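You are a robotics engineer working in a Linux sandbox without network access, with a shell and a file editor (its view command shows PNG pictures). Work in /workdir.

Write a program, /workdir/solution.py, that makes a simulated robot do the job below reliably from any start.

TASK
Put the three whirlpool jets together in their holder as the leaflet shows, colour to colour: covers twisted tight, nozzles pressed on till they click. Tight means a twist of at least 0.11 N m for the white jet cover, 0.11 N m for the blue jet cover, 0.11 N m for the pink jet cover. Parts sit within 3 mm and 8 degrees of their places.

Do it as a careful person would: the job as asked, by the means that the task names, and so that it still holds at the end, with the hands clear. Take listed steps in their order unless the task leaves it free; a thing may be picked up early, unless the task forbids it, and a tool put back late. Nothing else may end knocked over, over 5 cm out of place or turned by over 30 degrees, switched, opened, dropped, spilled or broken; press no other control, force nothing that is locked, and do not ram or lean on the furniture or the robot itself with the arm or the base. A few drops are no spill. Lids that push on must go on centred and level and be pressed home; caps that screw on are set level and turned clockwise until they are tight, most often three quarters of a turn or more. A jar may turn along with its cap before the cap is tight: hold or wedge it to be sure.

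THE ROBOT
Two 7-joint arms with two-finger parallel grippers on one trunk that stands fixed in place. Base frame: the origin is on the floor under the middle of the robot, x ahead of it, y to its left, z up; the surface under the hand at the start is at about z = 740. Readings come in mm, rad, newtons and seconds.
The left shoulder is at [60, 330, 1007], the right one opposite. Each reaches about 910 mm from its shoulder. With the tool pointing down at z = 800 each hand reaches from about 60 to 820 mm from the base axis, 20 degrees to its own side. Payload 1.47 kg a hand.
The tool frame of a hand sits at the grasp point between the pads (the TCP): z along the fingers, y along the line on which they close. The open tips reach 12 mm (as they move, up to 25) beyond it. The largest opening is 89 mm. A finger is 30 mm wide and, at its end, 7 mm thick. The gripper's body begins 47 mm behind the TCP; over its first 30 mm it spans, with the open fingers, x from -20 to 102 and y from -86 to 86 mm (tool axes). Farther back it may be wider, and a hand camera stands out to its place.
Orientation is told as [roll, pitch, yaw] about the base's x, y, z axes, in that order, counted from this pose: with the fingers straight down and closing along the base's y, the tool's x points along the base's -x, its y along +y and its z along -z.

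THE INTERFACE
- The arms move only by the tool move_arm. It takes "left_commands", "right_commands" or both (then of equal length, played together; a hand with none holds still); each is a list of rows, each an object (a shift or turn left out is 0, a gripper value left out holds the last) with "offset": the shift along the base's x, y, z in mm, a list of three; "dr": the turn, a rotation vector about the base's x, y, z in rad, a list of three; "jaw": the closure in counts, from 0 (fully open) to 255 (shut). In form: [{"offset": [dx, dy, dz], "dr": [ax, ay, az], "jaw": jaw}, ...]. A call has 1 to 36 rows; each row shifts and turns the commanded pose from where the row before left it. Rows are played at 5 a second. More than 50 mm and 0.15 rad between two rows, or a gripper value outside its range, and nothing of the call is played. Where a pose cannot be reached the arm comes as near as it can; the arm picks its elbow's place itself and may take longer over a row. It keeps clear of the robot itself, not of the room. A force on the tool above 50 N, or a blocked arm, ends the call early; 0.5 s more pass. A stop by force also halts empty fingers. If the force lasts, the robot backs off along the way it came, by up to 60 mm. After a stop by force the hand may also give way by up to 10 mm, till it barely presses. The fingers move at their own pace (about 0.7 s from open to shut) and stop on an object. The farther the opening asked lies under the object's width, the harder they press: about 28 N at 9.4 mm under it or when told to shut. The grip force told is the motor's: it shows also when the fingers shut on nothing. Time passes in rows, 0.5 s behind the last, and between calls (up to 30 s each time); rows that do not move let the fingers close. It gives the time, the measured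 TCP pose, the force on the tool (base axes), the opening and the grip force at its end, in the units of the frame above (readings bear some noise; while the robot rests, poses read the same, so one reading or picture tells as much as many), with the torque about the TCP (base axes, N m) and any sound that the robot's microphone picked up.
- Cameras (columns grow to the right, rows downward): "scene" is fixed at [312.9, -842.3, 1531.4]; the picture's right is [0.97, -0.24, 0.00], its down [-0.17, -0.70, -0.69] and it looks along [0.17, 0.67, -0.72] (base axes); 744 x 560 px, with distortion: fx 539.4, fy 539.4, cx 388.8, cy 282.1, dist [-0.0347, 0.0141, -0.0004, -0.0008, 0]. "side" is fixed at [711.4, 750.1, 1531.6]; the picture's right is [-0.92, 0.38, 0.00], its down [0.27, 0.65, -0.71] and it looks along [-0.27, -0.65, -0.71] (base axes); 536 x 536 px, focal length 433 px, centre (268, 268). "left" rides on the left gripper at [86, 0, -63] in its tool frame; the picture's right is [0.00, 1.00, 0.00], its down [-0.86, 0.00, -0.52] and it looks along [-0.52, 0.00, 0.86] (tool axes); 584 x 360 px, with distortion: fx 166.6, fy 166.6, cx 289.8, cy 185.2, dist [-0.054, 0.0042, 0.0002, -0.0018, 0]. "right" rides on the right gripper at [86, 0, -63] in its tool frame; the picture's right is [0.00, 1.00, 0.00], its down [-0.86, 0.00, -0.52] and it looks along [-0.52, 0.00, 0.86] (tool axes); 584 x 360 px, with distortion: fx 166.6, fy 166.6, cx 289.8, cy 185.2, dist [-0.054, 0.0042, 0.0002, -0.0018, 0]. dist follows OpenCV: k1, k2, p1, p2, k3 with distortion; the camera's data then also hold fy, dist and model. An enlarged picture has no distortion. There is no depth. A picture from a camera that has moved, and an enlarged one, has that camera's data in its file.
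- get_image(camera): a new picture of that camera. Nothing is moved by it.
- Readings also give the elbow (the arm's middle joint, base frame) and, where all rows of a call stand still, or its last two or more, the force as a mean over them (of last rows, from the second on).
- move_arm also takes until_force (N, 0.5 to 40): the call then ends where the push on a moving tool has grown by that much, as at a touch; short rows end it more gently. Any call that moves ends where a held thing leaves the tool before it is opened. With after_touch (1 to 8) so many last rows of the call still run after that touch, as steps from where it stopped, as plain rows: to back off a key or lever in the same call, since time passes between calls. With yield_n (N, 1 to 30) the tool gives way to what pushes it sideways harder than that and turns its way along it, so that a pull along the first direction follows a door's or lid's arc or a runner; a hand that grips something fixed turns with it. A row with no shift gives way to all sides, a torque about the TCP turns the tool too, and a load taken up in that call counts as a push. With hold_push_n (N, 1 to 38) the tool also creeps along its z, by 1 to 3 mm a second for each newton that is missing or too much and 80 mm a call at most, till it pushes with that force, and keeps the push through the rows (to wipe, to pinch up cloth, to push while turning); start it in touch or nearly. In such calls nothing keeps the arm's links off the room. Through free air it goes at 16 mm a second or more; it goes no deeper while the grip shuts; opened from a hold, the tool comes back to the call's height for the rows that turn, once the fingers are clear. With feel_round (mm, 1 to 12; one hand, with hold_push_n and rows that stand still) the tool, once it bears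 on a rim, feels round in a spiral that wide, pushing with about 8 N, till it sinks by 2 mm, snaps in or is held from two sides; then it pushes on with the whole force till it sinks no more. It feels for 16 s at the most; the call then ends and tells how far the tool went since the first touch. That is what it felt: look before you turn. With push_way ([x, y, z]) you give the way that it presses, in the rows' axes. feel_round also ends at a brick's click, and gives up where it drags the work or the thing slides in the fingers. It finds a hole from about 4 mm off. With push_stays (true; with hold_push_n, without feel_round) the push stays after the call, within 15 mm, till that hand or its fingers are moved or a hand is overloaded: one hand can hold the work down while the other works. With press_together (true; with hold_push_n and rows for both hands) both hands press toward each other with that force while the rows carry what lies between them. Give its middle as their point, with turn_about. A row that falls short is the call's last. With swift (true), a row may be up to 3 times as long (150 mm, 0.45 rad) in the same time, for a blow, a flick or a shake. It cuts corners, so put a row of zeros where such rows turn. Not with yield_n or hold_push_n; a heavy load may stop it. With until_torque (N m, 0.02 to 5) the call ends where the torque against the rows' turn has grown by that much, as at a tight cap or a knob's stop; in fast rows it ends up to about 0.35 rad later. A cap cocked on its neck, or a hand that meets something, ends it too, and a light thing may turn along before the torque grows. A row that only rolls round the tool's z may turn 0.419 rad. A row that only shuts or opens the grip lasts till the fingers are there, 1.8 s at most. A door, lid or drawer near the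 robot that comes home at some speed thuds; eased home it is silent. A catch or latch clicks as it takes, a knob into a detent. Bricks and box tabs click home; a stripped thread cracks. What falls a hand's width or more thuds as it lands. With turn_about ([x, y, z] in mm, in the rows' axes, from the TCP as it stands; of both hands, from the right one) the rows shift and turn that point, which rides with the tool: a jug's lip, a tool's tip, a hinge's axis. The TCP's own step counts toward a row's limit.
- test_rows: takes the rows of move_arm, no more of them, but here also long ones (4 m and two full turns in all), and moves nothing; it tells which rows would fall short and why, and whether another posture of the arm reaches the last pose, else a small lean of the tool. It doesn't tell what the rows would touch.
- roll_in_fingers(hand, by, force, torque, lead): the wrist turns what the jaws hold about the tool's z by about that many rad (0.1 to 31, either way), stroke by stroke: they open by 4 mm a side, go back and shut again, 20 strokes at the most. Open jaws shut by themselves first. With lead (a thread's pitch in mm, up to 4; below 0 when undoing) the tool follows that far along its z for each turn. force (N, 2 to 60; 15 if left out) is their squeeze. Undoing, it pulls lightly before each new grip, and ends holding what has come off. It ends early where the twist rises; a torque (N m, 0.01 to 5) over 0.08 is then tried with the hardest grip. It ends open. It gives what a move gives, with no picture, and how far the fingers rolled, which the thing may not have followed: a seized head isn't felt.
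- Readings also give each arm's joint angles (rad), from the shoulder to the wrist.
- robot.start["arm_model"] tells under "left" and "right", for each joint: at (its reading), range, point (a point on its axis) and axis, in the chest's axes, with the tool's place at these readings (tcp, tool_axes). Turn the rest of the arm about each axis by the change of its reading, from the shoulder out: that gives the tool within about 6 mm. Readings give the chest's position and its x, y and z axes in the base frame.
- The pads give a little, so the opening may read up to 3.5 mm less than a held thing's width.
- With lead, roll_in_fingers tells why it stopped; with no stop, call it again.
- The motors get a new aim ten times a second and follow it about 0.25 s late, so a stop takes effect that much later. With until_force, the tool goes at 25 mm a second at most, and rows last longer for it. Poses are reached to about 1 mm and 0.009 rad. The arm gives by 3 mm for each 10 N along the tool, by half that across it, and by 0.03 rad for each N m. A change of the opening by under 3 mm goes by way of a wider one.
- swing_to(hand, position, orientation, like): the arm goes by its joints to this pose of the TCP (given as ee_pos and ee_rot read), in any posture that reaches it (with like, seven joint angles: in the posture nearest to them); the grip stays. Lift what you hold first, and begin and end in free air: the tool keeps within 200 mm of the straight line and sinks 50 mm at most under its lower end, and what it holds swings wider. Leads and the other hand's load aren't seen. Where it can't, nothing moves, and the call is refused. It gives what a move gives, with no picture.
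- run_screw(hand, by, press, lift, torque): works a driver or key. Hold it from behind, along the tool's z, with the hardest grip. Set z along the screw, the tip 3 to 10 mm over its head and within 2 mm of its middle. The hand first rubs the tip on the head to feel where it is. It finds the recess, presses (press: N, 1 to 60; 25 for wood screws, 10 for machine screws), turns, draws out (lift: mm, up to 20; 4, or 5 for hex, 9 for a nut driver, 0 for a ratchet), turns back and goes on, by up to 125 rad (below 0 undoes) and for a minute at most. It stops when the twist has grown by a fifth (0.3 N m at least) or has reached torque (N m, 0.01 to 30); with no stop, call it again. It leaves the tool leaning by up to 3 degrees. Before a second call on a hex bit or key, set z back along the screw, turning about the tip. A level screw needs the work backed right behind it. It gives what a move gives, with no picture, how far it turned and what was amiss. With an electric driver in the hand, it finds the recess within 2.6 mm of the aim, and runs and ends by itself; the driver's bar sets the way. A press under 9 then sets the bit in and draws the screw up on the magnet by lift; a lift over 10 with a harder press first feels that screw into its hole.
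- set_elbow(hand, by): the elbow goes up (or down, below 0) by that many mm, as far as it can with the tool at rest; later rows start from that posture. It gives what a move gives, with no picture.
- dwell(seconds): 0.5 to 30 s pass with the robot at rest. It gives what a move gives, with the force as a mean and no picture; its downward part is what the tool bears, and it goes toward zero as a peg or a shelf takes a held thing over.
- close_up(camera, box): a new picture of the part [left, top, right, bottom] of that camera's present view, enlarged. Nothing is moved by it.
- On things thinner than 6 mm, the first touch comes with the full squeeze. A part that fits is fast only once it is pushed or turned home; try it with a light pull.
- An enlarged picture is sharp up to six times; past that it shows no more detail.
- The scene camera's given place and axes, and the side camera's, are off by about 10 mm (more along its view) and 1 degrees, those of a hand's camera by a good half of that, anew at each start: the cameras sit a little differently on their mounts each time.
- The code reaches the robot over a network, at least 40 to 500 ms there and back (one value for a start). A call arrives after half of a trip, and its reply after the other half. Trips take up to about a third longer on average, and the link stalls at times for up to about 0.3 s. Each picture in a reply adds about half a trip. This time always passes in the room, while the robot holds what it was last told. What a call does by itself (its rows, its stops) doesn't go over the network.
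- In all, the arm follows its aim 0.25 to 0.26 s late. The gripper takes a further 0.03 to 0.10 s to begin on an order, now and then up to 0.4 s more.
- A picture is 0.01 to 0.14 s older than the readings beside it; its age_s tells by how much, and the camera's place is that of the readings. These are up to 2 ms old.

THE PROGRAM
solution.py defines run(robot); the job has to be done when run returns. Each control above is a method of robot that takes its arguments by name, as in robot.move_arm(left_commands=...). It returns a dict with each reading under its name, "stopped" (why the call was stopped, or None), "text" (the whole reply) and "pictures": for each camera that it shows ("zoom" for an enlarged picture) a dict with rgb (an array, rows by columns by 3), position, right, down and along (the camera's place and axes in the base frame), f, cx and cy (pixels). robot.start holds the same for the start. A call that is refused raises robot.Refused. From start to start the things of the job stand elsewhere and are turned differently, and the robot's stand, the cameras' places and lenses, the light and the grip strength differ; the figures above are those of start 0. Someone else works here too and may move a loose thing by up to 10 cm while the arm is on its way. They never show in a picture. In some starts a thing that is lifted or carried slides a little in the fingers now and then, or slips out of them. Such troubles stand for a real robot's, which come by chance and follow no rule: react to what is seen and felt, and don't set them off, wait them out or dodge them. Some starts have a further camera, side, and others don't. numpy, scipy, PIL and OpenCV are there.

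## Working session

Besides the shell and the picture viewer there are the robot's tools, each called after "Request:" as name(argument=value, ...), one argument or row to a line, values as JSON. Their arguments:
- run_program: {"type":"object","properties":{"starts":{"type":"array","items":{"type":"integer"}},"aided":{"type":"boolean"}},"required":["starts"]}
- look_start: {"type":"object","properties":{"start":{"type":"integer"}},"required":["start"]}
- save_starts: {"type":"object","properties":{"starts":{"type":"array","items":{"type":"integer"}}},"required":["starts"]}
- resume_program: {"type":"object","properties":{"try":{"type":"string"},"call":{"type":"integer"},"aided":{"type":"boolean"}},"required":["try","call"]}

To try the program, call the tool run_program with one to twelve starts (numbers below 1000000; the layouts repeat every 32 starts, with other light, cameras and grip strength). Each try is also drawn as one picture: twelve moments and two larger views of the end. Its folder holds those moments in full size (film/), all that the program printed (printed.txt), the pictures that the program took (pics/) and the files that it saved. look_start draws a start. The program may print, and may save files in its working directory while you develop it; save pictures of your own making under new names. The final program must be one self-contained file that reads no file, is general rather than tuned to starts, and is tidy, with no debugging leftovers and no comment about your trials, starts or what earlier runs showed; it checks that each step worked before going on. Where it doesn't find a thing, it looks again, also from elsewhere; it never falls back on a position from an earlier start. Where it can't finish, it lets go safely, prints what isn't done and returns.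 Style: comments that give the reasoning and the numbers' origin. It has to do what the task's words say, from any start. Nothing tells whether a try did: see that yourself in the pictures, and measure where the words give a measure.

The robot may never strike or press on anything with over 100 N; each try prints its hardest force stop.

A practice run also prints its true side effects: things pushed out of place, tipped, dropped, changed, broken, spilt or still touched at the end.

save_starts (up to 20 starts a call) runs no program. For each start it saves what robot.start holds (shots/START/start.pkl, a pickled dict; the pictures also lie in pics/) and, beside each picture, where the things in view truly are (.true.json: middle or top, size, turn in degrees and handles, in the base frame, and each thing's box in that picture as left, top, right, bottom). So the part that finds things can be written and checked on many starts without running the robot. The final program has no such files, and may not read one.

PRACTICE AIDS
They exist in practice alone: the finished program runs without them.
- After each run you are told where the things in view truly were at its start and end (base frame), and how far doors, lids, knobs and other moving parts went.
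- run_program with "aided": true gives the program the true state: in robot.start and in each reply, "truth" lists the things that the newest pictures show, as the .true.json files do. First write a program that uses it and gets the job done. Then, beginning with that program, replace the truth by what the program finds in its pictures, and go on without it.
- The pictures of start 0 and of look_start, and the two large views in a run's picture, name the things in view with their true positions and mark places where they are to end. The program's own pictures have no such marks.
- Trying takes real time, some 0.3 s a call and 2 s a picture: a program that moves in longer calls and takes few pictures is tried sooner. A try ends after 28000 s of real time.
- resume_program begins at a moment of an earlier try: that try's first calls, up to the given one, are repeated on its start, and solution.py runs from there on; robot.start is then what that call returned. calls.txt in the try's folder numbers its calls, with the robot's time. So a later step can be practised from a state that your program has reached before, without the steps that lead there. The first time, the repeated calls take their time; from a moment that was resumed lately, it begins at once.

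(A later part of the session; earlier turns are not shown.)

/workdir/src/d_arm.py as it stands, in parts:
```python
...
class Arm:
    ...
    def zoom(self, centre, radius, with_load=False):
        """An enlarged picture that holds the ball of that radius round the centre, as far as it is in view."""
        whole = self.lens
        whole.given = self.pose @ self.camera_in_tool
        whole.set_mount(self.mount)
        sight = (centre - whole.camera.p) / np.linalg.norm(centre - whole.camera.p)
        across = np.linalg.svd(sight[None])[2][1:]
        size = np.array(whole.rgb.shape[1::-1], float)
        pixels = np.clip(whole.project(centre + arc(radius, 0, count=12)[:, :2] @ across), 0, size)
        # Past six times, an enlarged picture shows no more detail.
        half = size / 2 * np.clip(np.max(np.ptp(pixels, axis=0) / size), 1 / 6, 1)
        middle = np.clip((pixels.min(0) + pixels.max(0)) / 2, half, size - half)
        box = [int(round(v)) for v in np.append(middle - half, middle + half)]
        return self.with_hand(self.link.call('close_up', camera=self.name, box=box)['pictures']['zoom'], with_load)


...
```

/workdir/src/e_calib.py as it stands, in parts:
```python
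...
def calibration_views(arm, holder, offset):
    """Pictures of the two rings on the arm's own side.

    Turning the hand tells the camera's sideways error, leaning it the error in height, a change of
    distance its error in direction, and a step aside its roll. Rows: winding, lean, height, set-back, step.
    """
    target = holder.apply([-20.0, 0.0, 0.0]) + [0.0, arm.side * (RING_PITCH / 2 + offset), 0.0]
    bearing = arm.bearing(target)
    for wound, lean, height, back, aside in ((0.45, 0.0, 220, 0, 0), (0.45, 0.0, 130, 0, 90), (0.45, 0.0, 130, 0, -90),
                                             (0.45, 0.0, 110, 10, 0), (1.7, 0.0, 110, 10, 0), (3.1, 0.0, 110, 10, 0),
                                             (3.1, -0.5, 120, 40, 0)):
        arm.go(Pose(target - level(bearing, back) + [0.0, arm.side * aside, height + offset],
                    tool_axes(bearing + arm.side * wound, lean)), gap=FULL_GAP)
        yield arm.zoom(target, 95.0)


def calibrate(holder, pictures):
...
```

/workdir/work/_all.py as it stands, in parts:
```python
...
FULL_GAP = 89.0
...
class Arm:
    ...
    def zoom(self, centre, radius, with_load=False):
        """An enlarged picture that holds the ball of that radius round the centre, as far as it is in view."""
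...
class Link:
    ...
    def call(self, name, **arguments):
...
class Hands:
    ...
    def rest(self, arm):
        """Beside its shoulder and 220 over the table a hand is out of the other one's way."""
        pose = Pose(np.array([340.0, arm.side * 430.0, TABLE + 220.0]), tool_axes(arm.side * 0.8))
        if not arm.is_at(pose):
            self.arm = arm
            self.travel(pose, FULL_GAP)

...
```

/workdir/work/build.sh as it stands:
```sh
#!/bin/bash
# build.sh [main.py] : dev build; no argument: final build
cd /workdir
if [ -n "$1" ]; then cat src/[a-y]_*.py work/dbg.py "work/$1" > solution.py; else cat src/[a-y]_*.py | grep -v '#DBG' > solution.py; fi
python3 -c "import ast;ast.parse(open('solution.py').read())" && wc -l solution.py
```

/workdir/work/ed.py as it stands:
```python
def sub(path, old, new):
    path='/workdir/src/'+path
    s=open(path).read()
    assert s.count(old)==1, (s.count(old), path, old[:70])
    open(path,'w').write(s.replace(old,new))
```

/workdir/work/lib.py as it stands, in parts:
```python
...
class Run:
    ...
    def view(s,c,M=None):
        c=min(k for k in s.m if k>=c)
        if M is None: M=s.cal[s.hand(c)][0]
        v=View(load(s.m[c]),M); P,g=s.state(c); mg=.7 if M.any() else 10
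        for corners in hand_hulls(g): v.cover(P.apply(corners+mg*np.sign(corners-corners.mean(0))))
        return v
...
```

```bash
cd /workdir; cat src/j_job.py; cat work/m5.py work/m12.py work/dbg.py work/lg.sh
```

```text
# ----------------------------------------------------------------------------------------------
# The job
# ----------------------------------------------------------------------------------------------

# Twice the 0.11 N m that count as tight; the fingers hold 0.5.
TIGHT = 0.22
STILL = {'offset': [0.0, 0.0, 0.0]}


class Job(Hands):
    def __init__(self, robot):
        super().__init__(robot)
        # The seats that are still empty, in the leaflet's order: each step is done for all three jets.
        self.seats = [Seat(shape, ring, stud) for shape in SHAPES for ring in (2, 0, 1)
                      for stud in ((1, -1) if shape is NOZZLE else (0,))]

    # Finding

    def set_up(self):
        holder, _ = max((find_holder(arm.lens) for arm in self.arms), key=lambda found: found[1])
        for arm in self.arms:
            self.use(arm)
            holder = self.measure_holder(holder)
            self.survey(arm)
        self.table.map_ground(holder)

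    def measure_holder(self, guess):
        """Calibrate the working arm's camera on the holder. If that fails, the holder is sought anew from higher up."""
        arm = self.arm
        for offset in (0.0, 25.0, -15.0):
            try:
                if offset:
                    self.hover(np.array([430.0 + 2 * offset, arm.side * (80.0 - 2 * offset), TABLE + 290.0]))
                    guess, _ = find_holder(arm.look())
                arm.mount, arm.holder = calibrate(guess, calibration_views(arm, guess, offset))
                return arm.holder
            except Trouble as trouble:
                self.tell(trouble)
        raise GiveUp('the holder was not found')

    def lacks(self, seat):
        """Whether fewer parts of this seat's kind are known than are still needed."""
        return len(self.parts_for(seat)) < sum(other.kind == seat.kind for other in self.seats)

    def hunt_round(self, seat, near, distance):
        """While a part is lacking, hunt for it at the strange patches on the table and on the holder, nearest first."""
        shape, holder = seat.shape, self.arm.holder
        places = [(middle, 15.0 + radius) for middle, radius in self.table.strange_patches()
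                  if radius < 2 * shape.radius + 6]
        # A part that leans on the plate's edge has its middle up to a radius beyond it.
        places += [(holder.apply([np.mean(PLATE_X), y, 0.0]), np.ptp(PLATE_X) / 2 + shape.radius + 10.0)
                   for y in (-RING_PITCH, 0.0, RING_PITCH)]
        for centre, reach in sorted(places, key=lambda place: apart(place[0], near) - 0.5 * place[1]):
            if self.lacks(seat) and apart(centre, near) < distance + reach:
                self.hunt(shape, centre, reach)

    def search(self, seat, near):
        """Look for a part that has gone from a place. One that was moved or has fallen lies within 200 of it."""
        if self.lacks(seat):
            self.scan_from(at_height(near, TABLE + 190.0))
            self.hunt_round(seat, near, 200.0)

    def wider_searches(self, seat):
        """Search the whole table again, pausing after each stage."""
        yield
        for shift in (0.0, -70.0):
            for part in self.table.loose:
                part.sure = part.fallen or (part.sure and part.shape is not seat.shape)
            for arm in sorted(self.arms, key=lambda other: other is not self.arm):
                self.survey(arm, shift)
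                self.table.map_ground(arm.holder)
                yield
            self.table.doubtful = []
            self.hunt_round(seat, self.arm.holder.p, np.inf)
            yield
            for _, part in sorted(self.table.doubtful, key=lambda fit: -fit[0]):
                if self.lacks(seat) and seat.takes(part):
                    self.table.add(part)
            yield

    def parts_for(self, seat):
        return [part for part in self.table.loose if seat.takes(part)]

    def grasps(self, seat):
        """Grasps of the parts for this seat, or None. Fallen parts come first, as they may lie in the way."""
        parts = self.parts_for(seat)
        for part in parts:
            if part.fallen:
                yield best_grasp(self.table, self.arms, self.arm, [part], seat)
                yield wall_grasp(self.table, self.arms, part)
        yield best_grasp(self.table, self.arms, self.arm, [part for part in parts if not part.fallen], seat)

    def choose(self, seat):
        """A grasp of a part for this seat."""
        for _ in self.wider_searches(seat):
            for part in self.parts_for(seat):
                if is_wedged(self.arm.holder, part):
                    self.push_out(part)
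                    self.search(seat, part.middle)
            for grasp in filter(None, self.grasps(seat)):
                return grasp
        raise GiveUp(f'no {seat.shape.name} was found that a hand can take')

    def look_again(self, seat, part):
        """A part wasn't seen well where it was thought to stand: it has been moved, or it lies askew."""
        self.tell(f'the {part.shape.name} is not seen where it was')
        self.table.forget(part)
        self.search(seat, part.middle)
        for other in self.parts_for(seat):
            if not other.fallen and apart(other.middle, part.middle) < 12:
                self.table.forget(other)
                self.hunt(part.shape, other.middle, 25.0)

    def try_grasp(self, seat, grasp):
        """Go to a part, look at it once more and take it. If it lies otherwise than planned, gives a new grasp."""
        arm, part, shape = grasp.arm, grasp.part, grasp.part.shape
        dbg('GRASP', arm.name, shape.name, part.pose.p, 'yaw/tip', *yaw_and_tipping(grasp.pose.R), 'wound', arm.wound(grasp.pose), 'stretch', arm.stretch(grasp.pose), 'cost', grasp.cost, 'gap', grasp.gap, part.fallen)  #DBG
        self.use(arm)
        # A fallen part has just been seen from three sides. Wide open, the fingers hide less of a standing one.
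        gap = grasp.gap if part.fallen else FULL_GAP
        self.travel(self.clear_of_things(grasp.pose.shifted((HOVER - shape.tips) * UP), gap), gap)
        if part.fallen:
            return self.grip(grasp)
        seen = self.see(Part(shape, upright(part.pose, arm.holder.p[2]), part.ring), 12.0)
        if not (seen and seen.sure):
            self.look_again(seat, part)
            return self.choose(seat)
        part.pose, part.ring = seen.pose, seen.ring
        exact = best_grasp(self.table, self.arms, arm, filter(seat.takes, [part]), seat)
        if exact and exact.arm is arm and angle_between(exact.pose, grasp.pose) < 0.6:
            return self.grip(exact)
        return exact or self.choose(seat)

    def pick_up(self, seat):
        grasp = self.choose(seat)
        for _ in range(6):
            try:
                grasp = self.try_grasp(seat, grasp)
            except Trouble:
                self.table.failed.append(grasp.pose)
                raise
            if self.arm.load:
                return
        raise Trouble(f'the {seat.shape.name} could not be seen well enough')

    # Assembling

    def find_seat(self, seat):
        """Look at what is to carry the part. Gives the seat's pose, or None if that isn't seen in its place."""
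        arm = self.arm
        nominal = seat.pose(arm.holder)
        if seat.shape is HOUSING:
            view = arm.zoom(nominal.apply([10.0, 0.0, 0.0]), 75.0)
            holder, share = refine([view], arm.holder, holder_edges, SLIDE + SPIN, (6.0, 3.0, 2.0))
            dbg('RING', share, seat.pose(holder).p - nominal.p, holder.yaw)  #DBG
            return seat.pose(holder) if share > FITS else None
        expected = seat.base.pose(arm.holder)
        base = self.see(Part(seat.base.shape, expected, seat.ring), 4.0)
        if base is None:
            return None
        # A cover's studs are taken as seen, whichever end is which; a housing's yaw is that of the slot.
        yaw = expected.yaw + (wrap(base.pose.yaw - expected.yaw, np.pi) if seat.shape is NOZZLE else 0.0)
        return Pose(base.pose.p, about_z(yaw)) @ seat.on_base()

    def approach(self, seat):
        """Bring the load to 15 mm over its entry. Gives the pose in which it is to end."""
        arm, shape = self.arm, seat.shape
        tool = seating(arm, arm.load.pose, seat, arm.winding)[1]
        look = look_pose(tool, shape)
        z = self.safe_height(look, tool)
        for higher in (4.0, 30.0):
            self.travel(Pose(at_height(look.p, z + higher), look.R))
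            target = self.find_seat(seat)
            if target:
                break
        else:
            raise Trouble(f'the seat of the {shape.name} is not seen as it should be')
        yaw = (tool @ arm.load.pose).yaw
        if shape.period:
            yaw = target.yaw + shape.period * round(wrap(yaw - target.yaw) / shape.period)
        goal = Pose(target.p, about_z(yaw))
        tool = goal @ arm.load.pose.inverse()
        arm.go(Pose(at_height(tool.p, z), tool.R), tool.shifted((seat.entry + 15.0) * UP), step=(12.0, 5.0))
        return goal

    def above(self, goal):
        """How far the load's underside is over its seat."""
        return float((self.arm.pose @ self.arm.load.pose).p[2] - goal.p[2])

    def enter(self, seat, goal, force, past):
        """Line the load up as it sits in the fingers now, and lower it till it bears or is so far past its seat."""
        arm = self.arm
        if self.above(goal) < seat.entry + 7.0:
            arm.go(arm.aim.shifted((seat.entry + 15.0 - self.above(goal)) * UP), step=3.0)
        self.measure_load()
        arm.go((goal @ arm.load.pose.inverse()).shifted((seat.entry + 3.0) * UP), step=1.5)
        arm.settle()
        dbg('LINED', (arm.pose @ arm.load.pose).p - goal.p)  #DBG
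        arm.lower(arm.pose.p[2] - self.above(goal) - past, force)
        dbg('SUNK', (arm.pose @ arm.load.pose).p - goal.p, self.link.reply.get('heard'))  #DBG
        self.check_hold()

    def feel_in(self, seat, goal):
        """If the load bears on the top of its pin, rim or stud, feel round for the way in."""
        arm = self.arm
        if self.above(goal) > seat.entry - 2.0:
            arm.play([STILL] * 3, hold_push_n=TOUCH, feel_round=4.0)
            arm.aim = arm.pose
            dbg('FELT', (arm.pose @ arm.load.pose).p - goal.p)  #DBG
            self.check_hold()

    def sink(self, seat, goal, home):
        """Lower the load onto its seat. It has to come within home of it."""
        # A housing that stops short lies on its lug, beside the slot. The slot leaves 0.02 rad to each side.
        # A cover has one try, as it can't be lifted straight off again.
        for angle in {HOUSING: (0.0, 0.02, -0.02, 0.0, 0.04, -0.04), COVER: (0.0,)}.get(seat.shape, (0.0, 0.0)):
            self.enter(seat, Pose(goal.p, about_z(angle) @ goal.R), TOUCH, 3.0)
            # Held by its pin, a housing would only rock under a push.
            if seat.shape is not HOUSING:
                self.feel_in(seat, goal)
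            if self.above(goal) < home:
                return
        raise Trouble(f'the {seat.shape.name} stopped {self.above(goal):.0f} mm over its seat')

    def twist(self, goal):
        """Turn the cover clockwise under a light push till it is tight."""
        arm = self.arm
        start = yaw_and_tipping(arm.pose.R)[0]
        options = dict(hold_push_n=6.0, turn_about=((goal.p - arm.pose.p) * [1, 1, 0]).tolist())
        # The twist begins to grow after 2.4 rad. From there the rows are short, so that the stop is gentle.
        stopped = (arm.play([{'dr': [0, 0, -0.13]}] * 18, until_torque=TIGHT, **options)
                   or arm.play([{'dr': [0, 0, -0.035]}] * 34, until_torque=TIGHT, **options))
        arm.aim = arm.pose
        turned = (start - yaw_and_tipping(arm.pose.R)[0] + 0.5) % (2 * np.pi) - 0.5
        dbg('TWIST', stopped, turned, self.above(goal))  #DBG
        self.check_hold()
        if 'torque' not in str(stopped) or turned < COVER_TURN - 0.4:
            # Undone again, or the housing would come up with it.
            rows = int(turned / 0.13) + 1
            arm.play([{'dr': [0, 0, turned / rows]}] * rows, **dict(options, hold_push_n=2.0))
            arm.aim = arm.pose
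            raise Trouble(f'the cover did not come tight; it turned by {np.degrees(turned):.0f} degrees')

    def press(self, seat, goal):
        """Press a nozzle home. Tells whether it was heard to click, which takes about 9 N."""
        arm = self.arm
        for feel in (False, True):
            # The arm gives under the push, so it is aimed well past the seat.
            self.enter(seat, goal, 15.0, 9.0)
            if 'snap' in self.link.heard:
                return True
            if feel:
                self.feel_in(seat, goal)
            if self.above(goal) < seat.entry - 2.0:
                arm.lower(arm.pose.p[2] - self.above(goal) - 9.0, 10.0)
            # One that is down may be fast without having been heard; lifting it would lift the jet.
            if 'snap' in self.link.heard or self.above(goal) < 1.5:
                return 'snap' in self.link.heard
        raise Trouble(f'the nozzle did not click; it stopped {self.above(goal):.0f} mm over its seat')

    def is_seated(self, part):
        """Whether a part that was let go is seen on its seat. One picture may deceive, so three check a no."""
        seen = self.see(part, 4.0)
        if seen and apart(seen.middle, part.middle) < 3.0:
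            return True
        for other in self.hunt(part.shape, part.middle, 25.0):
            if np.linalg.norm(other.middle - part.middle) + part.shape.radius * other.pose.tilt < 3.5:
                self.table.forget(other)
                return True
        return False

    def assemble(self, seat):
        arm, shape = self.arm, seat.shape
        goal = self.approach(seat)
        self.link.heard = ''
        if shape is NOZZLE:
            is_fast = self.press(seat, goal)
        elif shape is COVER:
            self.sink(seat, goal, COVER_DRAW + 2.5)
            self.twist(goal)
            is_fast = True
        else:
            self.sink(seat, goal, 2.0 if shape is HOUSING else 2.5)
            is_fast = False
        # Up till the fingertips are 15 over the jet.
        self.let_go(max(seat.entry, shape.height, COVER.height - COVER_TOP) + 15.0 - shape.tips)
        arm.go(arm.aim.shifted(15.0 * UP), gap=FULL_GAP, step=5.0)
        part = Part(shape, goal, seat.ring)
        if not is_fast and not self.is_seated(part):
            raise Trouble(f'the {shape.name} is not on its seat')
        self.table.placed.append(part)

    def fill(self, seat):
        """Get a part onto its seat. It may have to be set down on the way, or be found again after a mishap."""
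        dbg('=====', seat.shape.name, seat.ring, seat.stud, len(_LOG)); _checkpoint(self)  #DBG
        mishap = None
        for _ in range(14):
            try:
                if mishap is not None:
                    self.back_off()
                    if not self.arm.load:
                        self.search(seat, mishap)
                mishap = None
                if not self.arm.load:
                    self.pick_up(seat)
                arm = self.arm
                if not arm.load.fallen and seating(arm, arm.load.pose, seat, 0.0):
                    return self.assemble(seat)
                if not self.put_down(seat):
                    self.search(seat, arm.pose.p)
            except Trouble as trouble:
                self.tell(trouble)
                mishap = self.arm.pose.p if mishap is None else mishap
        raise GiveUp(f'the {seat.shape.name} could not be put on its seat')

    def stands_flat(self, cover):
        """Whether a finished jet is down in its ring.

        A level cover fits by over 0.8. With the lug on an ear of the slot it leans, and fits by under 0.6.
        """
        shares = [locate(view, COVER, cover.pose, 4.0)[1] for view in self.look_round(cover.pose.p, COVER.radius + 12)]
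        dbg('FLAT', cover.ring, np.array(shares))  #DBG
        return np.median(shares) > 0.7

    def reseat(self, cover):
        """Turn a jet to and fro by its knob under a light push, so that its lug drops into the slot."""
        grasp = best_grasp(self.table, self.arms, self.arm, [cover], Seat(COVER, cover.ring))
        if grasp is None:
            raise Trouble(f'no hand can take jet {cover.ring + 1}')
        # The lug on an ear lifts the jet's middle by 3.5.
        arm, grasp.pose = grasp.arm, grasp.pose.shifted(3.5 * UP)
        self.use(arm)
        self.travel(self.clear_of_things(grasp.pose, grasp.gap), grasp.gap)
        self.close_on(grasp)
        options = dict(hold_push_n=3.0, turn_about=((cover.pose.p - arm.pose.p) * [1, 1, 0]).tolist())
        # Backward too weakly to undo the cover, and forward till it is sure to be tight.
        arm.play([{'dr': [0, 0, 0.008]}] * 18, until_torque=TIGHT / 2, **options)
        arm.play([{'dr': [0, 0, -0.01]}] * 36, until_torque=TIGHT, **options)
        arm.aim = arm.pose
        self.let_go(HOVER)

    def inspect(self, cover):
        for _ in range(4):
            try:
                if self.stands_flat(cover):
                    return
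                self.tell(f'jet {cover.ring + 1} is not down in its ring')
                self.reseat(cover)
            except Trouble as trouble:
                self.tell(trouble)
                self.back_off()
        raise GiveUp(f'jet {cover.ring + 1} does not stand flat in its ring')

    def work(self):
        self.set_up()
        while self.seats:
            self.fill(self.seats[0])
            self.seats.pop(0)
        for part in self.table.placed:
            if part.shape is COVER:
                self.inspect(part)

    def finish(self):
        """Set down whatever is still held, and take both hands clear of the table."""
        for arm in sorted(self.arms, key=lambda other: other is not self.arm):
            self.arm = arm
            try:
                if arm.gap < FULL_GAP - 5.0:
                    self.back_off()
                if arm.load:
                    self.put_down(self.seats[0])
            except Trouble as trouble:
                self.tell(trouble)
                # Then it is left where it first bears, straight below.
                if arm.load:
                    arm.lower(TABLE, TOUCH / 2)
            try:
                if arm.load:
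                    self.let_go(HOVER)
                self.rest(arm)
            except Trouble as trouble:
                self.tell(trouble)

    def tell(self, news):
        dbg('TROUBLE', news)  #DBG
        print(f'{self.link.reply["clock"]:.0f} s: {news}.')


def run(robot):
    job = Job(robot)
    outcome = 'All three jets are put together.'
    try:
        job.work()
    except Exception as reason:
        dbg(_tb.format_exc())  #DBG
        # Whatever the cause, the hands still have to let go safely.
        missing = ', '.join(f'{seat.shape.name} of jet {seat.ring + 1}' for seat in job.seats)
        outcome = f'Not done: {reason}. Not in place: {missing or "no other part"}.'
    job.finish()
    print(outcome)
_run=run
def run(robot):
    try: _run(robot)
    finally: _save(robot)
# misseats jets before the final inspection
_inspect=Job.inspect; _DONE=set()
def _knock(self,cover):
    if cover.ring not in _DONE:
        _DONE.add(cover.ring); ang={2:-.06,0:.06,1:-.13}[cover.ring]
        dbg('BEFORE',self.stands_flat(cover))
        g=best_grasp(self.table,self.arms,self.arm,[cover],Seat(COVER,cover.ring)); arm=g.arm; self.use(arm)
        self.travel(self.clear_of_things(g.pose,g.gap),g.gap); self.close_on(g); z=arm.pose.p[2]
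        arm.go(arm.aim.shifted(7.2*UP),step=1.5); arm.go(Pose(arm.aim.p,about_z(ang)@arm.aim.R)); arm.lower(z-2,3.)
        print('test misseat',cover.ring,round(arm.pose.p[2]-z,1)); self.let_go(HOVER)
    return _inspect(self,cover)
Job.inspect=_knock
_run=run
def run(robot):
    try: _run(robot)
    finally: _save(robot)


# ---- development only
import pickle as _pk, traceback as _tb, time as _tm
_LOG=[]; _DBG=open('debug.txt','w')
def dbg(*a):
    print(*[np.round(x,2).tolist() if isinstance(x,np.ndarray) else round(x,3) if isinstance(x,float) else x for x in a],file=_DBG,flush=True)
_call0=Link.call
def _call(self,name,**a):
    r=_call0(self,name,**a)
    _LOG.append((name,a,{k:v for k,v in r.items() if k!='pictures'},list(r.get('pictures',{}))))
    if r.get('pictures'): dbg('  #%d pic %s'%(len(_LOG),name))
    elif 'left_ee_pos' in r:
        h=a.get('hand') or ('left' if 'left_commands' in a else 'right')
        extra=[l for l in r['text'].split('\n') if not l.startswith(('clock','left_','right_','chest')) and 'joints allow' not in l]
        o={k:v for k,v in a.items() if 'commands' not in k}
        dbg('  #%d t%.0f %s n%d %s p%s r%s F%s M%s gap %.1f/%.0f j7 %.2f %s'%(len(_LOG),r['clock'],h[0],len(a.get(h+'_commands',[])),o or '',r[h+'_ee_pos'],r[h+'_ee_rot'],r.get(h+'_mean force',r[h+'_contact_force']),r[h+'_moment'][2],r[h+'_finger_gap'],r[h+'_grasp_force'],r[h+'_joint angles'][6],' | '.join(extra)[:400]))
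    return r
Link.call=_call
def _save(robot):
    _pk.dump(({k:v for k,v in robot.start.items() if k!='pictures'},_LOG),open('log.pkl','wb'))
def _checkpoint(job):
    T=job.table; P=lambda p:(p.shape.name,p.pose.p,p.pose.R,p.ring)
    _pk.dump(dict(bare=np.packbits(T.bare),loose=[P(p) for p in T.loose],placed=[P(p) for p in T.placed],done=18-len(job.seats),arm=job.arm.name,
        arms=[(a.mount,a.holder.p,a.holder.R,a.table_hue,a.label_hues,a.aim.p,a.aim.R) for a in job.arms]),open('cp_%d.pkl'%len(_LOG),'wb'))
#!/bin/bash
# lg.sh run from to : compact log between call numbers
awk -v a=$2 -v b=$3 '/^  #/{c=substr($1,2)+0} c>=a && c<=b' /workdir/runs/$1/debug.txt | grep -vE "^  +(yaw|ident)" | sed -E "s/, /,/g; s/ r\[[^]]*\]//; s/ j7 [-0-9.]+//; s/; the commanded pose is now the measured one//; s/'turn_about':[^]]*\]//" | cut -c1-${4:-170}
```

```bash
cd /workdir; cat work/m13.py; cat work/t40.py; grep -n "CAL\|TROUBLE" runs/025_start79/debug.txt; ls runs | tail -20; bash work/lg.sh 025_start79 1 20 200
```

```text
# calibration only
def run(robot):
    job=Job(robot)
    holder,_=max((find_holder(arm.lens) for arm in job.arms),key=lambda f:f[1])
    for arm in job.arms:
        job.use(arm); holder=job.measure_holder(holder); print(arm.name,holder.p.round(1),round(holder.yaw,4))
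    _checkpoint(job); _save(robot)
import sys; sys.path.insert(0,'/workdir/work')
from lib import *
R=JRun('025_start79'); h='left'
holder=max((find_holder(View(load(R.dir+'/pics/000_'+x))) for x in('left','right')),key=lambda x:x[1])[0]; print(holder.p,holder.yaw,R.cal[h][0])
mount,views,matches=np.zeros(6),[],[]; ims=[]
for c in R.zooms(h)[:7]:
    v=R.view(c,np.zeros(6)); v.set_mount(mount); seen,share=holder_in_view(v,holder)
    ims.append(cv2.resize(over(v,[(seen,holder_edges(seen.inverse().apply(v.camera.p)),(0,255,0))],2),None,fx=.3,fy=.3,interpolation=cv2.INTER_AREA))
    if share>.7:
        views.append(v); matches.append(holder_matches(v,seen)); mount,holder=adjust(mount,holder,views,matches)
    print(c,round(share,2),(mount*[1e3,1e3,1e3,1,1,1]).round(1),holder.p.round(1),round(holder.yaw,3))
tile(ims,4)
def sh(views,H): return [round(refine([x],H,holder_edges,[[.001,0,0,0,0,0]],(2.,))[1],2) for x in views]
m,H=R.cal[h]
for v in views: v.set_mount(m)
print('good solution',sh(views,H))
for v in views:
    p,s=refine([v],H,holder_edges,SLIDE+SPIN+RISE); print('   ',round(s,2),(p.p-H.p).round(2),round(p.yaw-H.yaw,4))
for it in range(3):
    m,H=adjust(m,H,views,matches); print((m*[1e3,1e3,1e3,1,1,1]).round(1),H.p.round(1),round(H.yaw,4),sh(views,H))
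m,H=mount,holder
for it in range(4):
    m,H=adjust(m,H,views,matches); print('cont',(m*[1e3,1e3,1e3,1,1,1]).round(1),H.p.round(1),round(H.yaw,4),sh(views,H))
print([ (R.log[c-1][2].get('text','')[:0], json.load(open(R.m[c]+'.json')).get('age_s')) for c in R.zooms(h)[:7]])
19:CAL [0.92, 0.99, 0.7, 0.94, 0.89, 0.91, 0.51] [7.82, 2.65, -1.75] [0.41, 3.1, -7.06] [549.5, 99.59, 741.62] -0.003
20:TROUBLE the pictures of the holder do not agree
42:CAL [0.98, 0.99, 0.93, 0.98, 0.99, 0.98, 0.98] [0.63, 2.92, -4.44] [0.44, 1.06, -6.44] [549.56, 99.85, 740.59] 0.0
61:CAL [0.94, 0.94, 0.99, 0.92, 0.99, 0.9, 0.99] [-20.88, 3.85, -9.02] [-2.75, -0.06, 0.94] [550.66, 99.66, 739.38] 0.001
021_start66
021_start73
022_start65
022_start67
022_start68
022_start69
022_start70
022_start71
022_start72
022_start74
022_start75
022_start76
023_start70
024_start78
024_start79
025_start33
025_start40
025_start69
025_start71
025_start79
  #1 t3 r n11  p[340.2,-429.8,960.1] F[0.24,-0.45,-0.09] M0.01 gap 89.0/0 
  #2 t4 r n2  p[340.3,-429.6,960.1] F[-0.06,0.06,0.07] M0.0 gap 89.0/0 
  #3 t6 r n0 {'hand': 'right','position': [340.0,-430.0,960.0],'orientation': [0.0,0.0,-0.8],'like': [-0.34334064666506314,0.0,0.0,2.0,0.0,1.2,-2.6849333002548565]} p[340.4,-429.7,959.8] F[0.6,0.3,0.4
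  #4 t7 r n3  p[340.3,-429.8,960.1] F[-0.02,0.02,0.31] M0.0 gap 89.0/0 
  #5 t8 l n5  p[528.3,165.2,959.1] F[-0.6,-0.3,-0.6] M-0.04 gap 88.7/0 
  #6 pic close_up
  #7 t10 l n5  p[527.5,253.5,869.8] F[-0.4,0.1,-0.2] M0.01 gap 88.7/0 
  #8 pic close_up
  #9 t12 l n6  p[527.4,74.5,870.1] F[0.1,-0.2,-0.6] M-0.04 gap 88.7/0 
  #10 pic close_up
  #11 t14 l n4  p[517.7,168.3,850.4] F[-0.7,-0.4,-0.4] M0.03 gap 88.7/0 
  #12 pic close_up
  #13 t17 l n10  p[518.0,168.1,850.2] F[-0.6,0.3,0.2] M-0.01 gap 88.7/0 
  #14 pic close_up
  #15 t20 l n12  p[517.8,168.7,850.0] F[-0.2,-0.1,-0.6] M0.03 gap 88.7/0 
  #16 pic close_up
  #17 t23 l n5  p[489.5,178.3,860.0] F[0.1,-0.4,-1.0] M0.0 gap 88.7/0 
  #18 pic close_up
CAL [0.92,0.99,0.7,0.94,0.89,0.91,0.51] [7.82,2.65,-1.75] [0.41,3.1,-7.06] [549.5,99.59,741.62] -0.003
TROUBLE the pictures of the holder do not agree
  #19 t24 l n2  p[489.8,178.3,860.2] F[-0.1,0.04,-0.03] M0.01 gap 88.7/0 
  #20 t27 l n0 {'hand': 'left','position': [489.3001005933399,177.86852963970645,860.0],'orientation': [0.0,0.5,2.7592296533748346],'like': [0.34077034662516537,0.0,0.0,2.0,0.0,1.2,-0.0415926535897930
```

```bash
cd /workdir; cat src/c_view.py
```

```text
# ----------------------------------------------------------------------------------------------
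# Pictures
# ----------------------------------------------------------------------------------------------

class View:
    """One picture and its camera.

    mount is the error of the camera's given pose: a rotation vector and a shift, in its own axes.
    """

    def __init__(self, picture, mount=np.zeros(6)):
        self.rgb = np.ascontiguousarray(picture['rgb'], dtype=np.uint8)
        axes = np.column_stack([picture['right'], picture['down'], picture['along']])
        self.given = Pose(np.array(picture['position'], float), Rotation.from_matrix(axes).as_matrix())
        self.f = np.array([picture['f'], picture.get('fy', picture['f'])], float)
        # cx and cy count from the picture's corner, array indices from the first pixel's middle.
        self.centre = np.array([picture['cx'], picture['cy']], float) - 0.5
        self.dist = picture.get('dist')
        self.covered = np.zeros(self.rgb.shape[:2], np.uint8)
        self.set_mount(mount)
        # The square root evens out the grain between dark and bright parts.
        self.tone = cv2.GaussianBlur(np.sqrt(self.rgb.astype(np.float32)), (0, 0), 0.8)
        self.slope_u = cv2.Sobel(self.tone, cv2.CV_32F, 1, 0, scale=0.125)
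        self.slope_v = cv2.Sobel(self.tone, cv2.CV_32F, 0, 1, scale=0.125)
        self.grain = max(float(np.median(np.linalg.norm(self.slope_u, axis=2))), 0.02)

    def set_mount(self, mount):
        self.camera = self.given @ Pose(np.array(mount[3:6], float), turn(mount[:3]))

    def project(self, points):
        q = (np.asarray(points, float) - self.camera.p) @ self.camera.R
        u = q[..., :2] / np.maximum(q[..., 2:], 1e-3)
        if self.dist is not None:
            k1, k2, p1, p2, k3 = self.dist
            x, y = np.clip(u[..., :1], -4, 4), np.clip(u[..., 1:], -4, 4)
            r2 = x * x + y * y
            u = u * (1 + r2 * (k1 + r2 * (k2 + r2 * k3))) + np.concatenate(
                [2 * p1 * x * y + p2 * (r2 + 2 * x * x), p1 * (r2 + 2 * y * y) + 2 * p2 * x * y], -1)
        return u * self.f + self.centre

    def on_plane(self, pixel, z):
        """Where the ray through a pixel of an undistorted picture meets the height z."""
        ray = self.camera.R @ np.append((pixel - self.centre) / self.f, 1.0)
        return self.camera.p + ray * (z - self.camera.p[2]) / ray[2]

    def pixel_size(self, point):
        return float((point - self.camera.p) @ self.camera.R[:, 2] / self.f[0])

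    def shows(self, pixels, margin=3):
        rows, cols = self.covered.shape
        u, v = pixels[..., 0], pixels[..., 1]
        inside = (u > margin) & (u < cols - 1 - margin) & (v > margin) & (v < rows - 1 - margin)
        return inside & (self.covered[np.clip(v, 0, rows - 1).astype(int), np.clip(u, 0, cols - 1).astype(int)] == 0)

    def cover(self, corners):
        """Leave out what lies behind the convex body with these corners."""
        outline = cv2.convexHull(np.clip(self.project(corners), -5000, 5000).astype(np.int32))
        cv2.fillConvexPoly(self.covered, outline, 1)

    @staticmethod
    def sample(image, pixels):
        grid = pixels.reshape(len(pixels), -1, 2).astype(np.float32)
        values = cv2.remap(image, grid[..., 0], grid[..., 1], cv2.INTER_LINEAR, borderMode=cv2.BORDER_REPLICATE)
        return values.reshape(pixels.shape[:-1] + image.shape[2:])

    def colours_at(self, points):
        """The colours at these points in space, and which of them the picture shows."""
        pixels = self.project(points)
        return self.sample(self.rgb, pixels).astype(np.float32), self.shows(pixels, 1)

    def contrast(self, pixels, normals):
        """Strength of an edge across the normals; pixels is [edge point, trial, 2]."""
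        slope = (self.sample(self.slope_u, pixels) * normals[:, None, :1]
                 + self.sample(self.slope_v, pixels) * normals[:, None, 1:])
        return np.linalg.norm(slope, axis=-1)

    def outline(self, pose, edges):
        """The edge points that the picture shows, with their pixels and normals."""
        pixels = self.project(pose.apply(edges[:, :3]))
        along = self.project(pose.apply(edges[:, :3] + 0.05 * edges[:, 3:])) - pixels
        along /= np.maximum(np.linalg.norm(along, axis=1), 1e-9)[:, None]
        keep = self.shows(pixels)
        return edges[keep, :3], pixels[keep], along[keep, ::-1] * [1, -1]

    def support(self, pose, edges):
        """Mean edge strength along an outline, from 0 to 1; strong edges don't outvote weak ones."""
        _, pixels, normals = self.outline(pose, edges)
        if len(pixels) == 0:
            return 0.0
        strength = self.contrast(pixels[:, None], normals)
        return float(np.mean(strength / (strength + 6 * self.grain)))

    def best_shift(self, pose, edges, reach):
        """The shift in pixels, by up to reach mm, that lays an outline best on the picture's edges."""
        _, pixels, normals = self.outline(pose, edges)
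        if len(pixels) < 8:
            return np.zeros(2)
        pixels, normals = pixels[::1 + len(pixels) // 200], normals[::1 + len(pixels) // 200]
        steps = 1.5 * np.arange(1, min(reach / self.pixel_size(pose.p) / 1.5, 60) + 1)
        steps = np.concatenate([-steps[::-1], [0.0], steps])
        shifts = np.stack(np.meshgrid(steps, steps), -1).reshape(-1, 2)
        strength = self.contrast(pixels[:, None] + shifts, normals)
        return shifts[np.argmax(np.mean(strength / (strength + 6 * self.grain), axis=0))]

    def match(self, pose, edges, reach, shift=np.zeros(2)):
        """Pair each edge point with the clearest edge within reach pixels across it.

        Gives the points, the pixels found, the normals, and how many points were in view.
        """
        points, pixels, normals = self.outline(pose, edges)
        if len(points) == 0:
            return points, pixels, normals, 0
        pixels = pixels + shift
        steps = np.arange(-reach, reach + 0.1, 0.5)
        strength = self.contrast(pixels[:, None] + steps[None, :, None] * normals[:, None], normals)
        peak = (strength[:, 1:-1] >= strength[:, :-2]) & (strength[:, 1:-1] > strength[:, 2:])
        merit = strength[:, 1:-1] * peak * np.exp(-0.5 * (steps[1:-1] / reach) ** 2)
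        row, k = np.arange(len(points)), np.argmax(merit, axis=1) + 1
        before, top, after = strength[row, k - 1], strength[row, k], strength[row, k + 1]
        good = peak[row, k - 1] & (top > 3 * self.grain)
        offset = steps[k] + 0.25 * (before - after) / np.minimum(before - 2 * top + after, -1e-6)
        return points[good], (pixels + offset[:, None] * normals)[good], normals[good], len(points)

    def misfit(self, pose, matches):
        """Distance in pixels of each matched edge point from its edge."""
        points, pixels, normals, _ = matches
        return np.sum((self.project(pose.apply(points)) - pixels) * normals, axis=1)


def refine(views, pose, edges_from, freedom, reaches=(4.0, 2.5, 2.0)):
    """Fit a pose to the edges in one or more pictures. Gives the pose and the share of its outline that fits.

    edges_from(eye) gives the model's edge points as seen from eye, both in the model's frame.
    freedom holds rows of [shift, turn], each one standard deviation of what may be off.
    """
    freedom = np.array(freedom, float)

    def moved(x):
        step = x @ freedom
        return Pose(pose.p + step[:3], turn(step[3:]) @ pose.R)

    def misfits(x):
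        trial = moved(x)
        return [view.misfit(trial, pairs) for view, pairs in zip(views, matches)]

    x = np.zeros(len(freedom))
    for reach in reaches:
        now = moved(x)
        matches = [view.match(now, edges_from(now.inverse().apply(view.camera.p)), reach) for view in views]
        if sum(len(pairs[0]) for pairs in matches) < 12:
            return now, 0.0
        x = least_squares(lambda v: np.concatenate(misfits(v) + [0.5 * v]), x,
                          loss='cauchy', f_scale=0.25 * reach, max_nfev=12).x
    close = sum(np.sum(np.abs(errors) < max(1.0, 0.3 / view.pixel_size(pose.p)))
                for view, errors in zip(views, misfits(x)))
    return moved(x), float(close / sum(pairs[3] for pairs in matches))


def slide_onto_edges(view, pose, edges_from, reach, z):
    """Shift a pose horizontally to where its outline, of mean height z, fits best."""
    shift = view.best_shift(pose, edges_from(pose.inverse().apply(view.camera.p)), reach)
    middle = pose.p + z * UP
    return pose.shifted(view.on_plane(view.project(middle) + shift, middle[2]) - middle)


SLIDE = [[5, 0, 0, 0, 0, 0], [0, 5, 0, 0, 0, 0]]
SPIN = [[0, 0, 0, 0, 0, 0.1]]
RISE = [[0, 0, 3, 0, 0, 0]]
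ROCK = [[0, 0, 0, 0.1, 0, 0], [0, 0, 0, 0, 0.1, 0]]


def find_holder(view):
    """Search the whole table for three dark rings in a row. Gives the pose and the correlation."""
    spacing = 3.0
    grid = plan_grid((100, 1100), (-750, 750), TABLE + 12, spacing)
    colours, seen = view.colours_at(grid)
    grey = np.log(colours.max(axis=2) + 10)
    dark = np.clip(cv2.blur(grey, (11, 11)) - grey, -0.5, 0.5) * seen
    local = plan_grid((-201, 202), (-201, 202), 0, spacing)
    best = (-1.0, None)
    for yaw in np.radians(np.arange(-90, 90, 3.0)):
        q = local @ about_z(yaw)
        radius = np.hypot(q[..., 0], q[..., 1] - np.clip(np.round(q[..., 1] / RING_PITCH), -1, 1) * RING_PITCH)
        pattern = cv2.GaussianBlur((np.abs(radius - 48) < 4.5).astype(np.float32), (0, 0), 1.0)
        pattern -= cv2.blur(pattern, (11, 11))
        score = cv2.matchTemplate(dark.astype(np.float32), pattern, cv2.TM_CCORR) / np.sum(pattern ** 2)
        i, j = np.unravel_index(np.argmax(score), score.shape)
        if score[i, j] > best[0]:
            middle = grid[i + len(local) // 2, j + len(local) // 2]
            best = (float(score[i, j]), Pose(at_height(middle, TABLE), about_z(yaw)))
    score, pose = best
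    # The rings look the same from both ends; the coloured labels lie on the side of the slots.
    poses = [pose, Pose(pose.p, pose.R @ about_z(np.pi))]
    return max(poses, key=lambda p: np.ptp(np.diff(np.log(label_colours(view, p) + 5)), axis=0).sum()), score


def label_colours(view, holder):
    spots = plan_grid((-3, 3.1), (-15, 15.1), LABEL_TOP, 3.0).reshape(-1, 3)
    return np.array([np.median(view.colours_at(holder.apply(spots + [LABEL_X, y, 0]))[0], axis=0)
                     for y in (-RING_PITCH, 0.0, RING_PITCH)])
```

```bash
cd /workdir/work; python3 - <<'E'
from ed import sub
sub('e_calib.py',"""gap=FULL_GAP)
        yield arm.zoom(target, 95.0)""","""gap=FULL_GAP)
        # A picture is up to 0.14 s older than the pose that comes with it, so the hand has to be at rest.
        arm.link.call('dwell', seconds=0.5)
        yield arm.zoom(target, 95.0)""")
E
bash build.sh m13.py
```

```text
2204 solution.py
```

Request:
run_program(
  starts=[79,111],
)

```text
start 79: the program ran to its end; ended at 63 s after 49 calls; force stops 0; side effects: none; picture: runs/026_start79/film.png
truly, at the start (base frame, mm): white jet housing middle [407.0, 547.0, 756.0], turned -146.0 degrees; ceramic bush middle [724.0, 2.0, 744.0], turned -101.0 degrees; impeller middle [761.0, 301.0, 752.0], turned 154.0 degrees; blue jet housing middle [432.0, 371.0, 756.0], turned -90.0 degrees; ceramic bush middle [652.0, -113.0, 744.0], turned 114.0 degrees; impeller middle [740.0, 91.0, 752.0], turned 80.0 degrees; pink jet housing middle [571.0, 491.0, 756.0], turned -66.0 degrees; ceramic bush middle [643.0, 154.0, 744.0], turned 28.0 degrees; impeller middle [726.0, 387.0, 752.0], turned 147.0 degrees; white jet cover middle [692.0, -238.0, 756.0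], turned 91.0 degrees; white nozzle middle [664.0, -64.0, 749.0], turned 161.0 degrees; white nozzle middle [615.0, -199.0, 749.0], turned -179.0 degrees; blue jet cover middle [608.0, -377.0, 756.0], turned 107.0 degrees; blue nozzle middle [650.0, 279.0, 749.0], turned 128.0 degrees; blue nozzle middle [678.0, 47.0, 749.0], turned 69.0 degrees; pink jet cover middle [505.0, -175.0, 756.0], turned 83.0 degrees
truly, at the end (base frame, mm): white jet housing middle [407.0, 547.0, 756.0], turned -146.0 degrees; ceramic bush middle [724.0, 2.0, 744.0], turned -101.0 degrees; impeller middle [761.0, 301.0, 752.0], turned 154.0 degrees; blue jet housing middle [432.0, 371.0, 756.0], turned -90.0 degrees; ceramic bush middle [652.0, -113.0, 744.0], turned 114.0 degrees; impeller middle [740.0, 91.0, 752.0], turned 80.0 degrees; pink jet housing middle [571.0, 491.0, 756.0], turned -66.0 degrees; ceramic bush middle [643.0, 154.0, 744.0], turned 28.0 degrees; impeller middle [726.0, 387.0, 752.0], turned 147.0 degrees; white jet cover middle [692.0, -238.0, 756.0], turned 91.0 degrees; white nozzle middle [664.0, -64.0, 749.0], turned 161.0 degrees; white nozzle middle [615.0, -199.0, 749.0], turned -179.0 degrees; blue jet cover middle [608.0, -377.0, 756.0], turned 107.0 degrees; blue nozzle middle [650.0, 279.0, 749.0], turned 128.0 degrees; blue nozzle middle [678.0, 47.0, 749.0], turned 69.0 degrees; pink jet cover middle [505.0, -175.0, 756.0], turned 83.0 degrees
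left [549.6  99.9 740.2] 0.0004
right [551.   99.6 738.5] -0.0004

start 111: the program ran to its end; ended at 65 s after 46 calls; force stops 0; side effects: none; picture: runs/026_start111/film.png
truly, at the start (base frame, mm): white jet housing middle [407.0, 547.0, 756.0], turned -146.0 degrees; ceramic bush middle [724.0, 2.0, 744.0], turned -101.0 degrees; impeller middle [761.0, 301.0, 752.0], turned 154.0 degrees; blue jet housing middle [432.0, 371.0, 756.0], turned -90.0 degrees; ceramic bush middle [652.0, -113.0, 744.0], turned 114.0 degrees; impeller middle [740.0, 91.0, 752.0], turned 80.0 degrees; pink jet housing middle [571.0, 491.0, 756.0], turned -66.0 degrees; ceramic bush middle [643.0, 154.0, 744.0], turned 28.0 degrees; impeller middle [726.0, 387.0, 752.0], turned 147.0 degrees; white jet cover middle [692.0, -238.0, 756.0], turned 91.0 degrees; white nozzle middle [664.0, -64.0, 749.0], turned 161.0 degrees; white nozzle middle [615.0, -199.0, 749.0], turned -179.0 degrees; blue jet cover middle [608.0, -377.0, 756.0], turned 107.0 degrees; blue nozzle middle [650.0, 279.0, 749.0], turned 128.0 degrees; blue nozzle middle [678.0, 47.0, 749.0], turned 69.0 degrees; pink jet cover middle [505.0, -175.0, 756.0], turned 83.0 degrees
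truly, at the end (base frame, mm): white jet housing middle [407.0, 547.0, 756.0], turned -146.0 degrees; ceramic bush middle [724.0, 2.0, 744.0], turned -101.0 degrees; impeller middle [761.0, 301.0, 752.0], turned 154.0 degrees; blue jet housing middle [432.0, 371.0, 756.0], turned -90.0 degrees; ceramic bush middle [652.0, -113.0, 744.0], turned 114.0 degrees; impeller middle [740.0, 91.0, 752.0], turned 80.0 degrees; pink jet housing middle [571.0, 491.0, 756.0], turned -66.0 degrees; ceramic bush middle [643.0, 154.0, 744.0], turned 28.0 degrees; impeller middle [726.0, 387.0, 752.0], turned 147.0 degrees; white jet cover middle [692.0, -238.0, 756.0], turned 91.0 degrees; white nozzle middle [664.0, -64.0, 749.0], turned 161.0 degrees; white nozzle middle [615.0, -199.0, 749.0], turned -179.0 degrees; blue jet cover middle [608.0, -377.0, 756.0], turned 107.0 degrees; blue nozzle middle [650.0, 279.0, 749.0], turned 128.0 degrees; blue nozzle middle [678.0, 47.0, 749.0], turned 69.0 degrees; pink jet cover middle [505.0, -175.0, 756.0], turned 83.0 degrees
left [549.3  99.7 740.2] 0.0004
right [551.   99.5 738.8] 0.0003
```

```bash
cd /workdir; grep -h "CAL\|TROUBLE" runs/026_start*/debug.txt; bash work/build.sh; python3 work/lint.py; awk 'length>120' solution.py; bash work/build.sh m12.py
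```

```text
CAL [0.99, 0.98, 1.0, 0.95, 1.0, 0.97, 0.96] [0.26, -6.7, 11.88] [-2.09, -3.08, 6.3] [549.25, 99.69, 740.17] 0.0
CAL [0.99, 0.96, 0.96, 0.99, 1.0, 0.94, 0.97] [2.57, 4.78, -11.29] [4.68, -6.68, -2.44] [550.97, 99.51, 738.77] 0.0
CAL [0.98, 0.98, 0.98, 0.93, 0.99, 0.97, 0.98] [1.48, 1.36, -4.88] [0.89, 1.02, -5.86] [549.56, 99.93, 740.17] 0.0
CAL [0.97, 0.95, 0.99, 0.97, 0.97, 0.93, 0.97] [-19.87, 2.29, -7.96] [-2.36, -0.27, 1.87] [551.04, 99.64, 738.54] -0.0
2148 solution.py
unused def run
2213 solution.py
```

```bash
cd /workdir/work; python3 - <<'E'
from ed import sub
sub('e_calib.py',"""        # A picture is up to 0.14 s older than the pose that comes with it, so the hand has to be at rest.
        arm.link.call('dwell', seconds=0.5)
""","")
sub('d_arm.py','''as far as it is in view."""
''','''as far as it is in view."""
        if not with_load:
            # A picture is up to 0.14 s older than the pose that comes with it, so the hand first comes to rest.
            self.link.call('dwell', seconds=0.5)
''')
E
bash build.sh m12.py; grep -n "_LOG\[" -r /workdir/work/lib.py | head -3
```

```text
2214 solution.py
```

Request:
run_program(
  starts=[96,103],
)

```text
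start 96: the program ran to its end; ended at 1348 s after 699 calls; force stops 0; side effects: none; picture: runs/027_start96/film.png
truly, at the start (base frame, mm): white jet housing middle [458.0, 445.0, 756.0], turned 57.0 degrees; ceramic bush middle [563.0, 182.0, 744.0], turned -5.0 degrees; impeller middle [725.0, 183.0, 752.0], turned -102.0 degrees; blue jet housing middle [410.0, 284.0, 756.0], turned -88.0 degrees; ceramic bush middle [846.0, 159.0, 744.0], turned -105.0 degrees; impeller middle [663.0, 110.0, 752.0], turned 0.0 degrees; pink jet housing middle [654.0, 355.0, 756.0], turned -103.0 degrees; ceramic bush middle [403.0, -103.0, 744.0], turned 85.0 degrees; impeller middle [653.0, -34.0, 752.0], turned -134.0 degrees; white jet cover middle [647.0, -532.0, 756.0], turned -125.0 degrees; white nozzle middle [743.0, -265.0, 749.0], turned -133.0 degrees; white nozzle middle [434.0, 52.0, 749.0], turned 46.0 degrees; blue jet cover middle [420.0, -478.0, 756.0], turned 122.0 degrees; blue nozzle middle [418.0, -188.0, 749.0], turned 35.0 degrees; blue nozzle middle [739.0, 46.0, 749.0], turned -12.0 degrees; pink jet cover middle [578.0, -304.0, 756.0], turned 33.0 degrees
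truly, at the end (base frame, mm): white jet housing middle [545.0, 76.0, 764.0], turned -90.0 degrees; impeller middle [550.0, -50.0, 772.0], turned -102.0 degrees; blue jet housing middle [545.0, -50.0, 764.0], turned -90.0 degrees; ceramic bush middle [550.0, -50.0, 756.0], turned -143.0 degrees; impeller middle [549.0, 76.0, 772.0], turned -23.0 degrees; pink jet housing middle [545.0, -175.0, 764.0], turned -89.0 degrees; ceramic bush middle [550.0, -175.0, 756.0], turned 63.0 degrees; impeller middle [550.0, -175.0, 772.0], turned -155.0 degrees; white jet cover middle [550.0, 76.0, 784.0], turned 89.0 degrees; white nozzle middle [549.0, 42.0, 789.0], turned 62.0 degrees; white nozzle middle [550.0, 110.0, 789.0], turned -179.0 degrees; blue jet cover middle [550.0, -50.0, 784.0], turned 91.0 degrees; blue nozzle middle [550.0, -16.0, 789.0], turned -174.0 degrees; blue nozzle middle [550.0, -84.0, 789.0], turned 121.0 degrees; pink jet cover middle [550.0, -175.0, 784.0], turned -89.0 degrees; pink nozzle middle [549.0, -141.0, 789.0], turned 170.0 degrees
test misseat 2 4.0
test misseat 0 2.3
test misseat 1 5.9
All three jets are put together.

start 103: the program ran to its end; ended at 1301 s after 754 calls; force stops 0; side effects: none; picture: runs/027_start103/film.png
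truly, at the start (base frame, mm): white jet housing middle [492.0, 421.0, 756.0], turned 71.0 degrees; ceramic bush middle [426.0, -53.0, 744.0], turned 107.0 degrees; impeller middle [741.0, 137.0, 752.0], turned 139.0 degrees; blue jet housing middle [375.0, 133.0, 756.0], turned 48.0 degrees; ceramic bush middle [660.0, -219.0, 744.0], turned 147.0 degrees; impeller middle [601.0, 144.0, 752.0], turned -106.0 degrees; pink jet housing middle [766.0, 294.0, 756.0], turned 46.0 degrees; ceramic bush middle [655.0, -35.0, 744.0], turned 121.0 degrees; impeller middle [716.0, 40.0, 752.0], turned 59.0 degrees; white jet cover middle [765.0, -404.0, 756.0], turned -175.0 degrees; white nozzle middle [405.0, -177.0, 749.0], turned -25.0 degrees; white nozzle middle [353.0, -173.0, 749.0], turned -149.0 degrees; blue jet cover middle [538.0, -535.0, 756.0], turned -44.0 degrees; blue nozzle middle [676.0, -381.0, 749.0], turned 99.0 degrees; blue nozzle middle [744.0, -210.0, 749.0], turned 128.0 degrees; pink jet cover middle [482.0, -395.0, 756.0], turned -4.0 degrees
truly, at the end (base frame, mm): white jet housing middle [545.0, 25.0, 764.0], turned -92.0 degrees; ceramic bush middle [550.0, 24.0, 756.0], turned 103.0 degrees; impeller middle [550.0, -225.0, 772.0], turned 98.0 degrees; blue jet housing middle [545.0, -100.0, 764.0], turned -90.0 degrees; ceramic bush middle [550.0, -225.0, 756.0], turned 146.0 degrees; impeller middle [550.0, 25.0, 772.0], turned -110.0 degrees; pink jet housing middle [546.0, -225.0, 764.0], turned -89.0 degrees; ceramic bush middle [549.0, -100.0, 756.0], turned 122.0 degrees; impeller middle [549.0, -100.0, 772.0], turned 67.0 degrees; white jet cover middle [550.0, 24.0, 784.0], turned 89.0 degrees; white nozzle middle [551.0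, 59.0, 789.0], turned 155.0 degrees; white nozzle middle [549.0, -10.0, 789.0], turned 42.0 degrees; blue jet cover middle [549.0, -100.0, 784.0], turned -90.0 degrees; blue nozzle middle [550.0, -66.0, 789.0], turned -97.0 degrees; blue nozzle middle [549.0, -134.0, 789.0], turned 160.0 degrees; pink jet cover middle [550.0, -225.0, 784.0], turned -87.0 degrees
616 s: the impeller is not seen where it was.
test misseat 2 0.2
test misseat 0 0.9
test misseat 1 4.1
1265 s: jet 2 is not down in its ring.
All three jets are put together.
```

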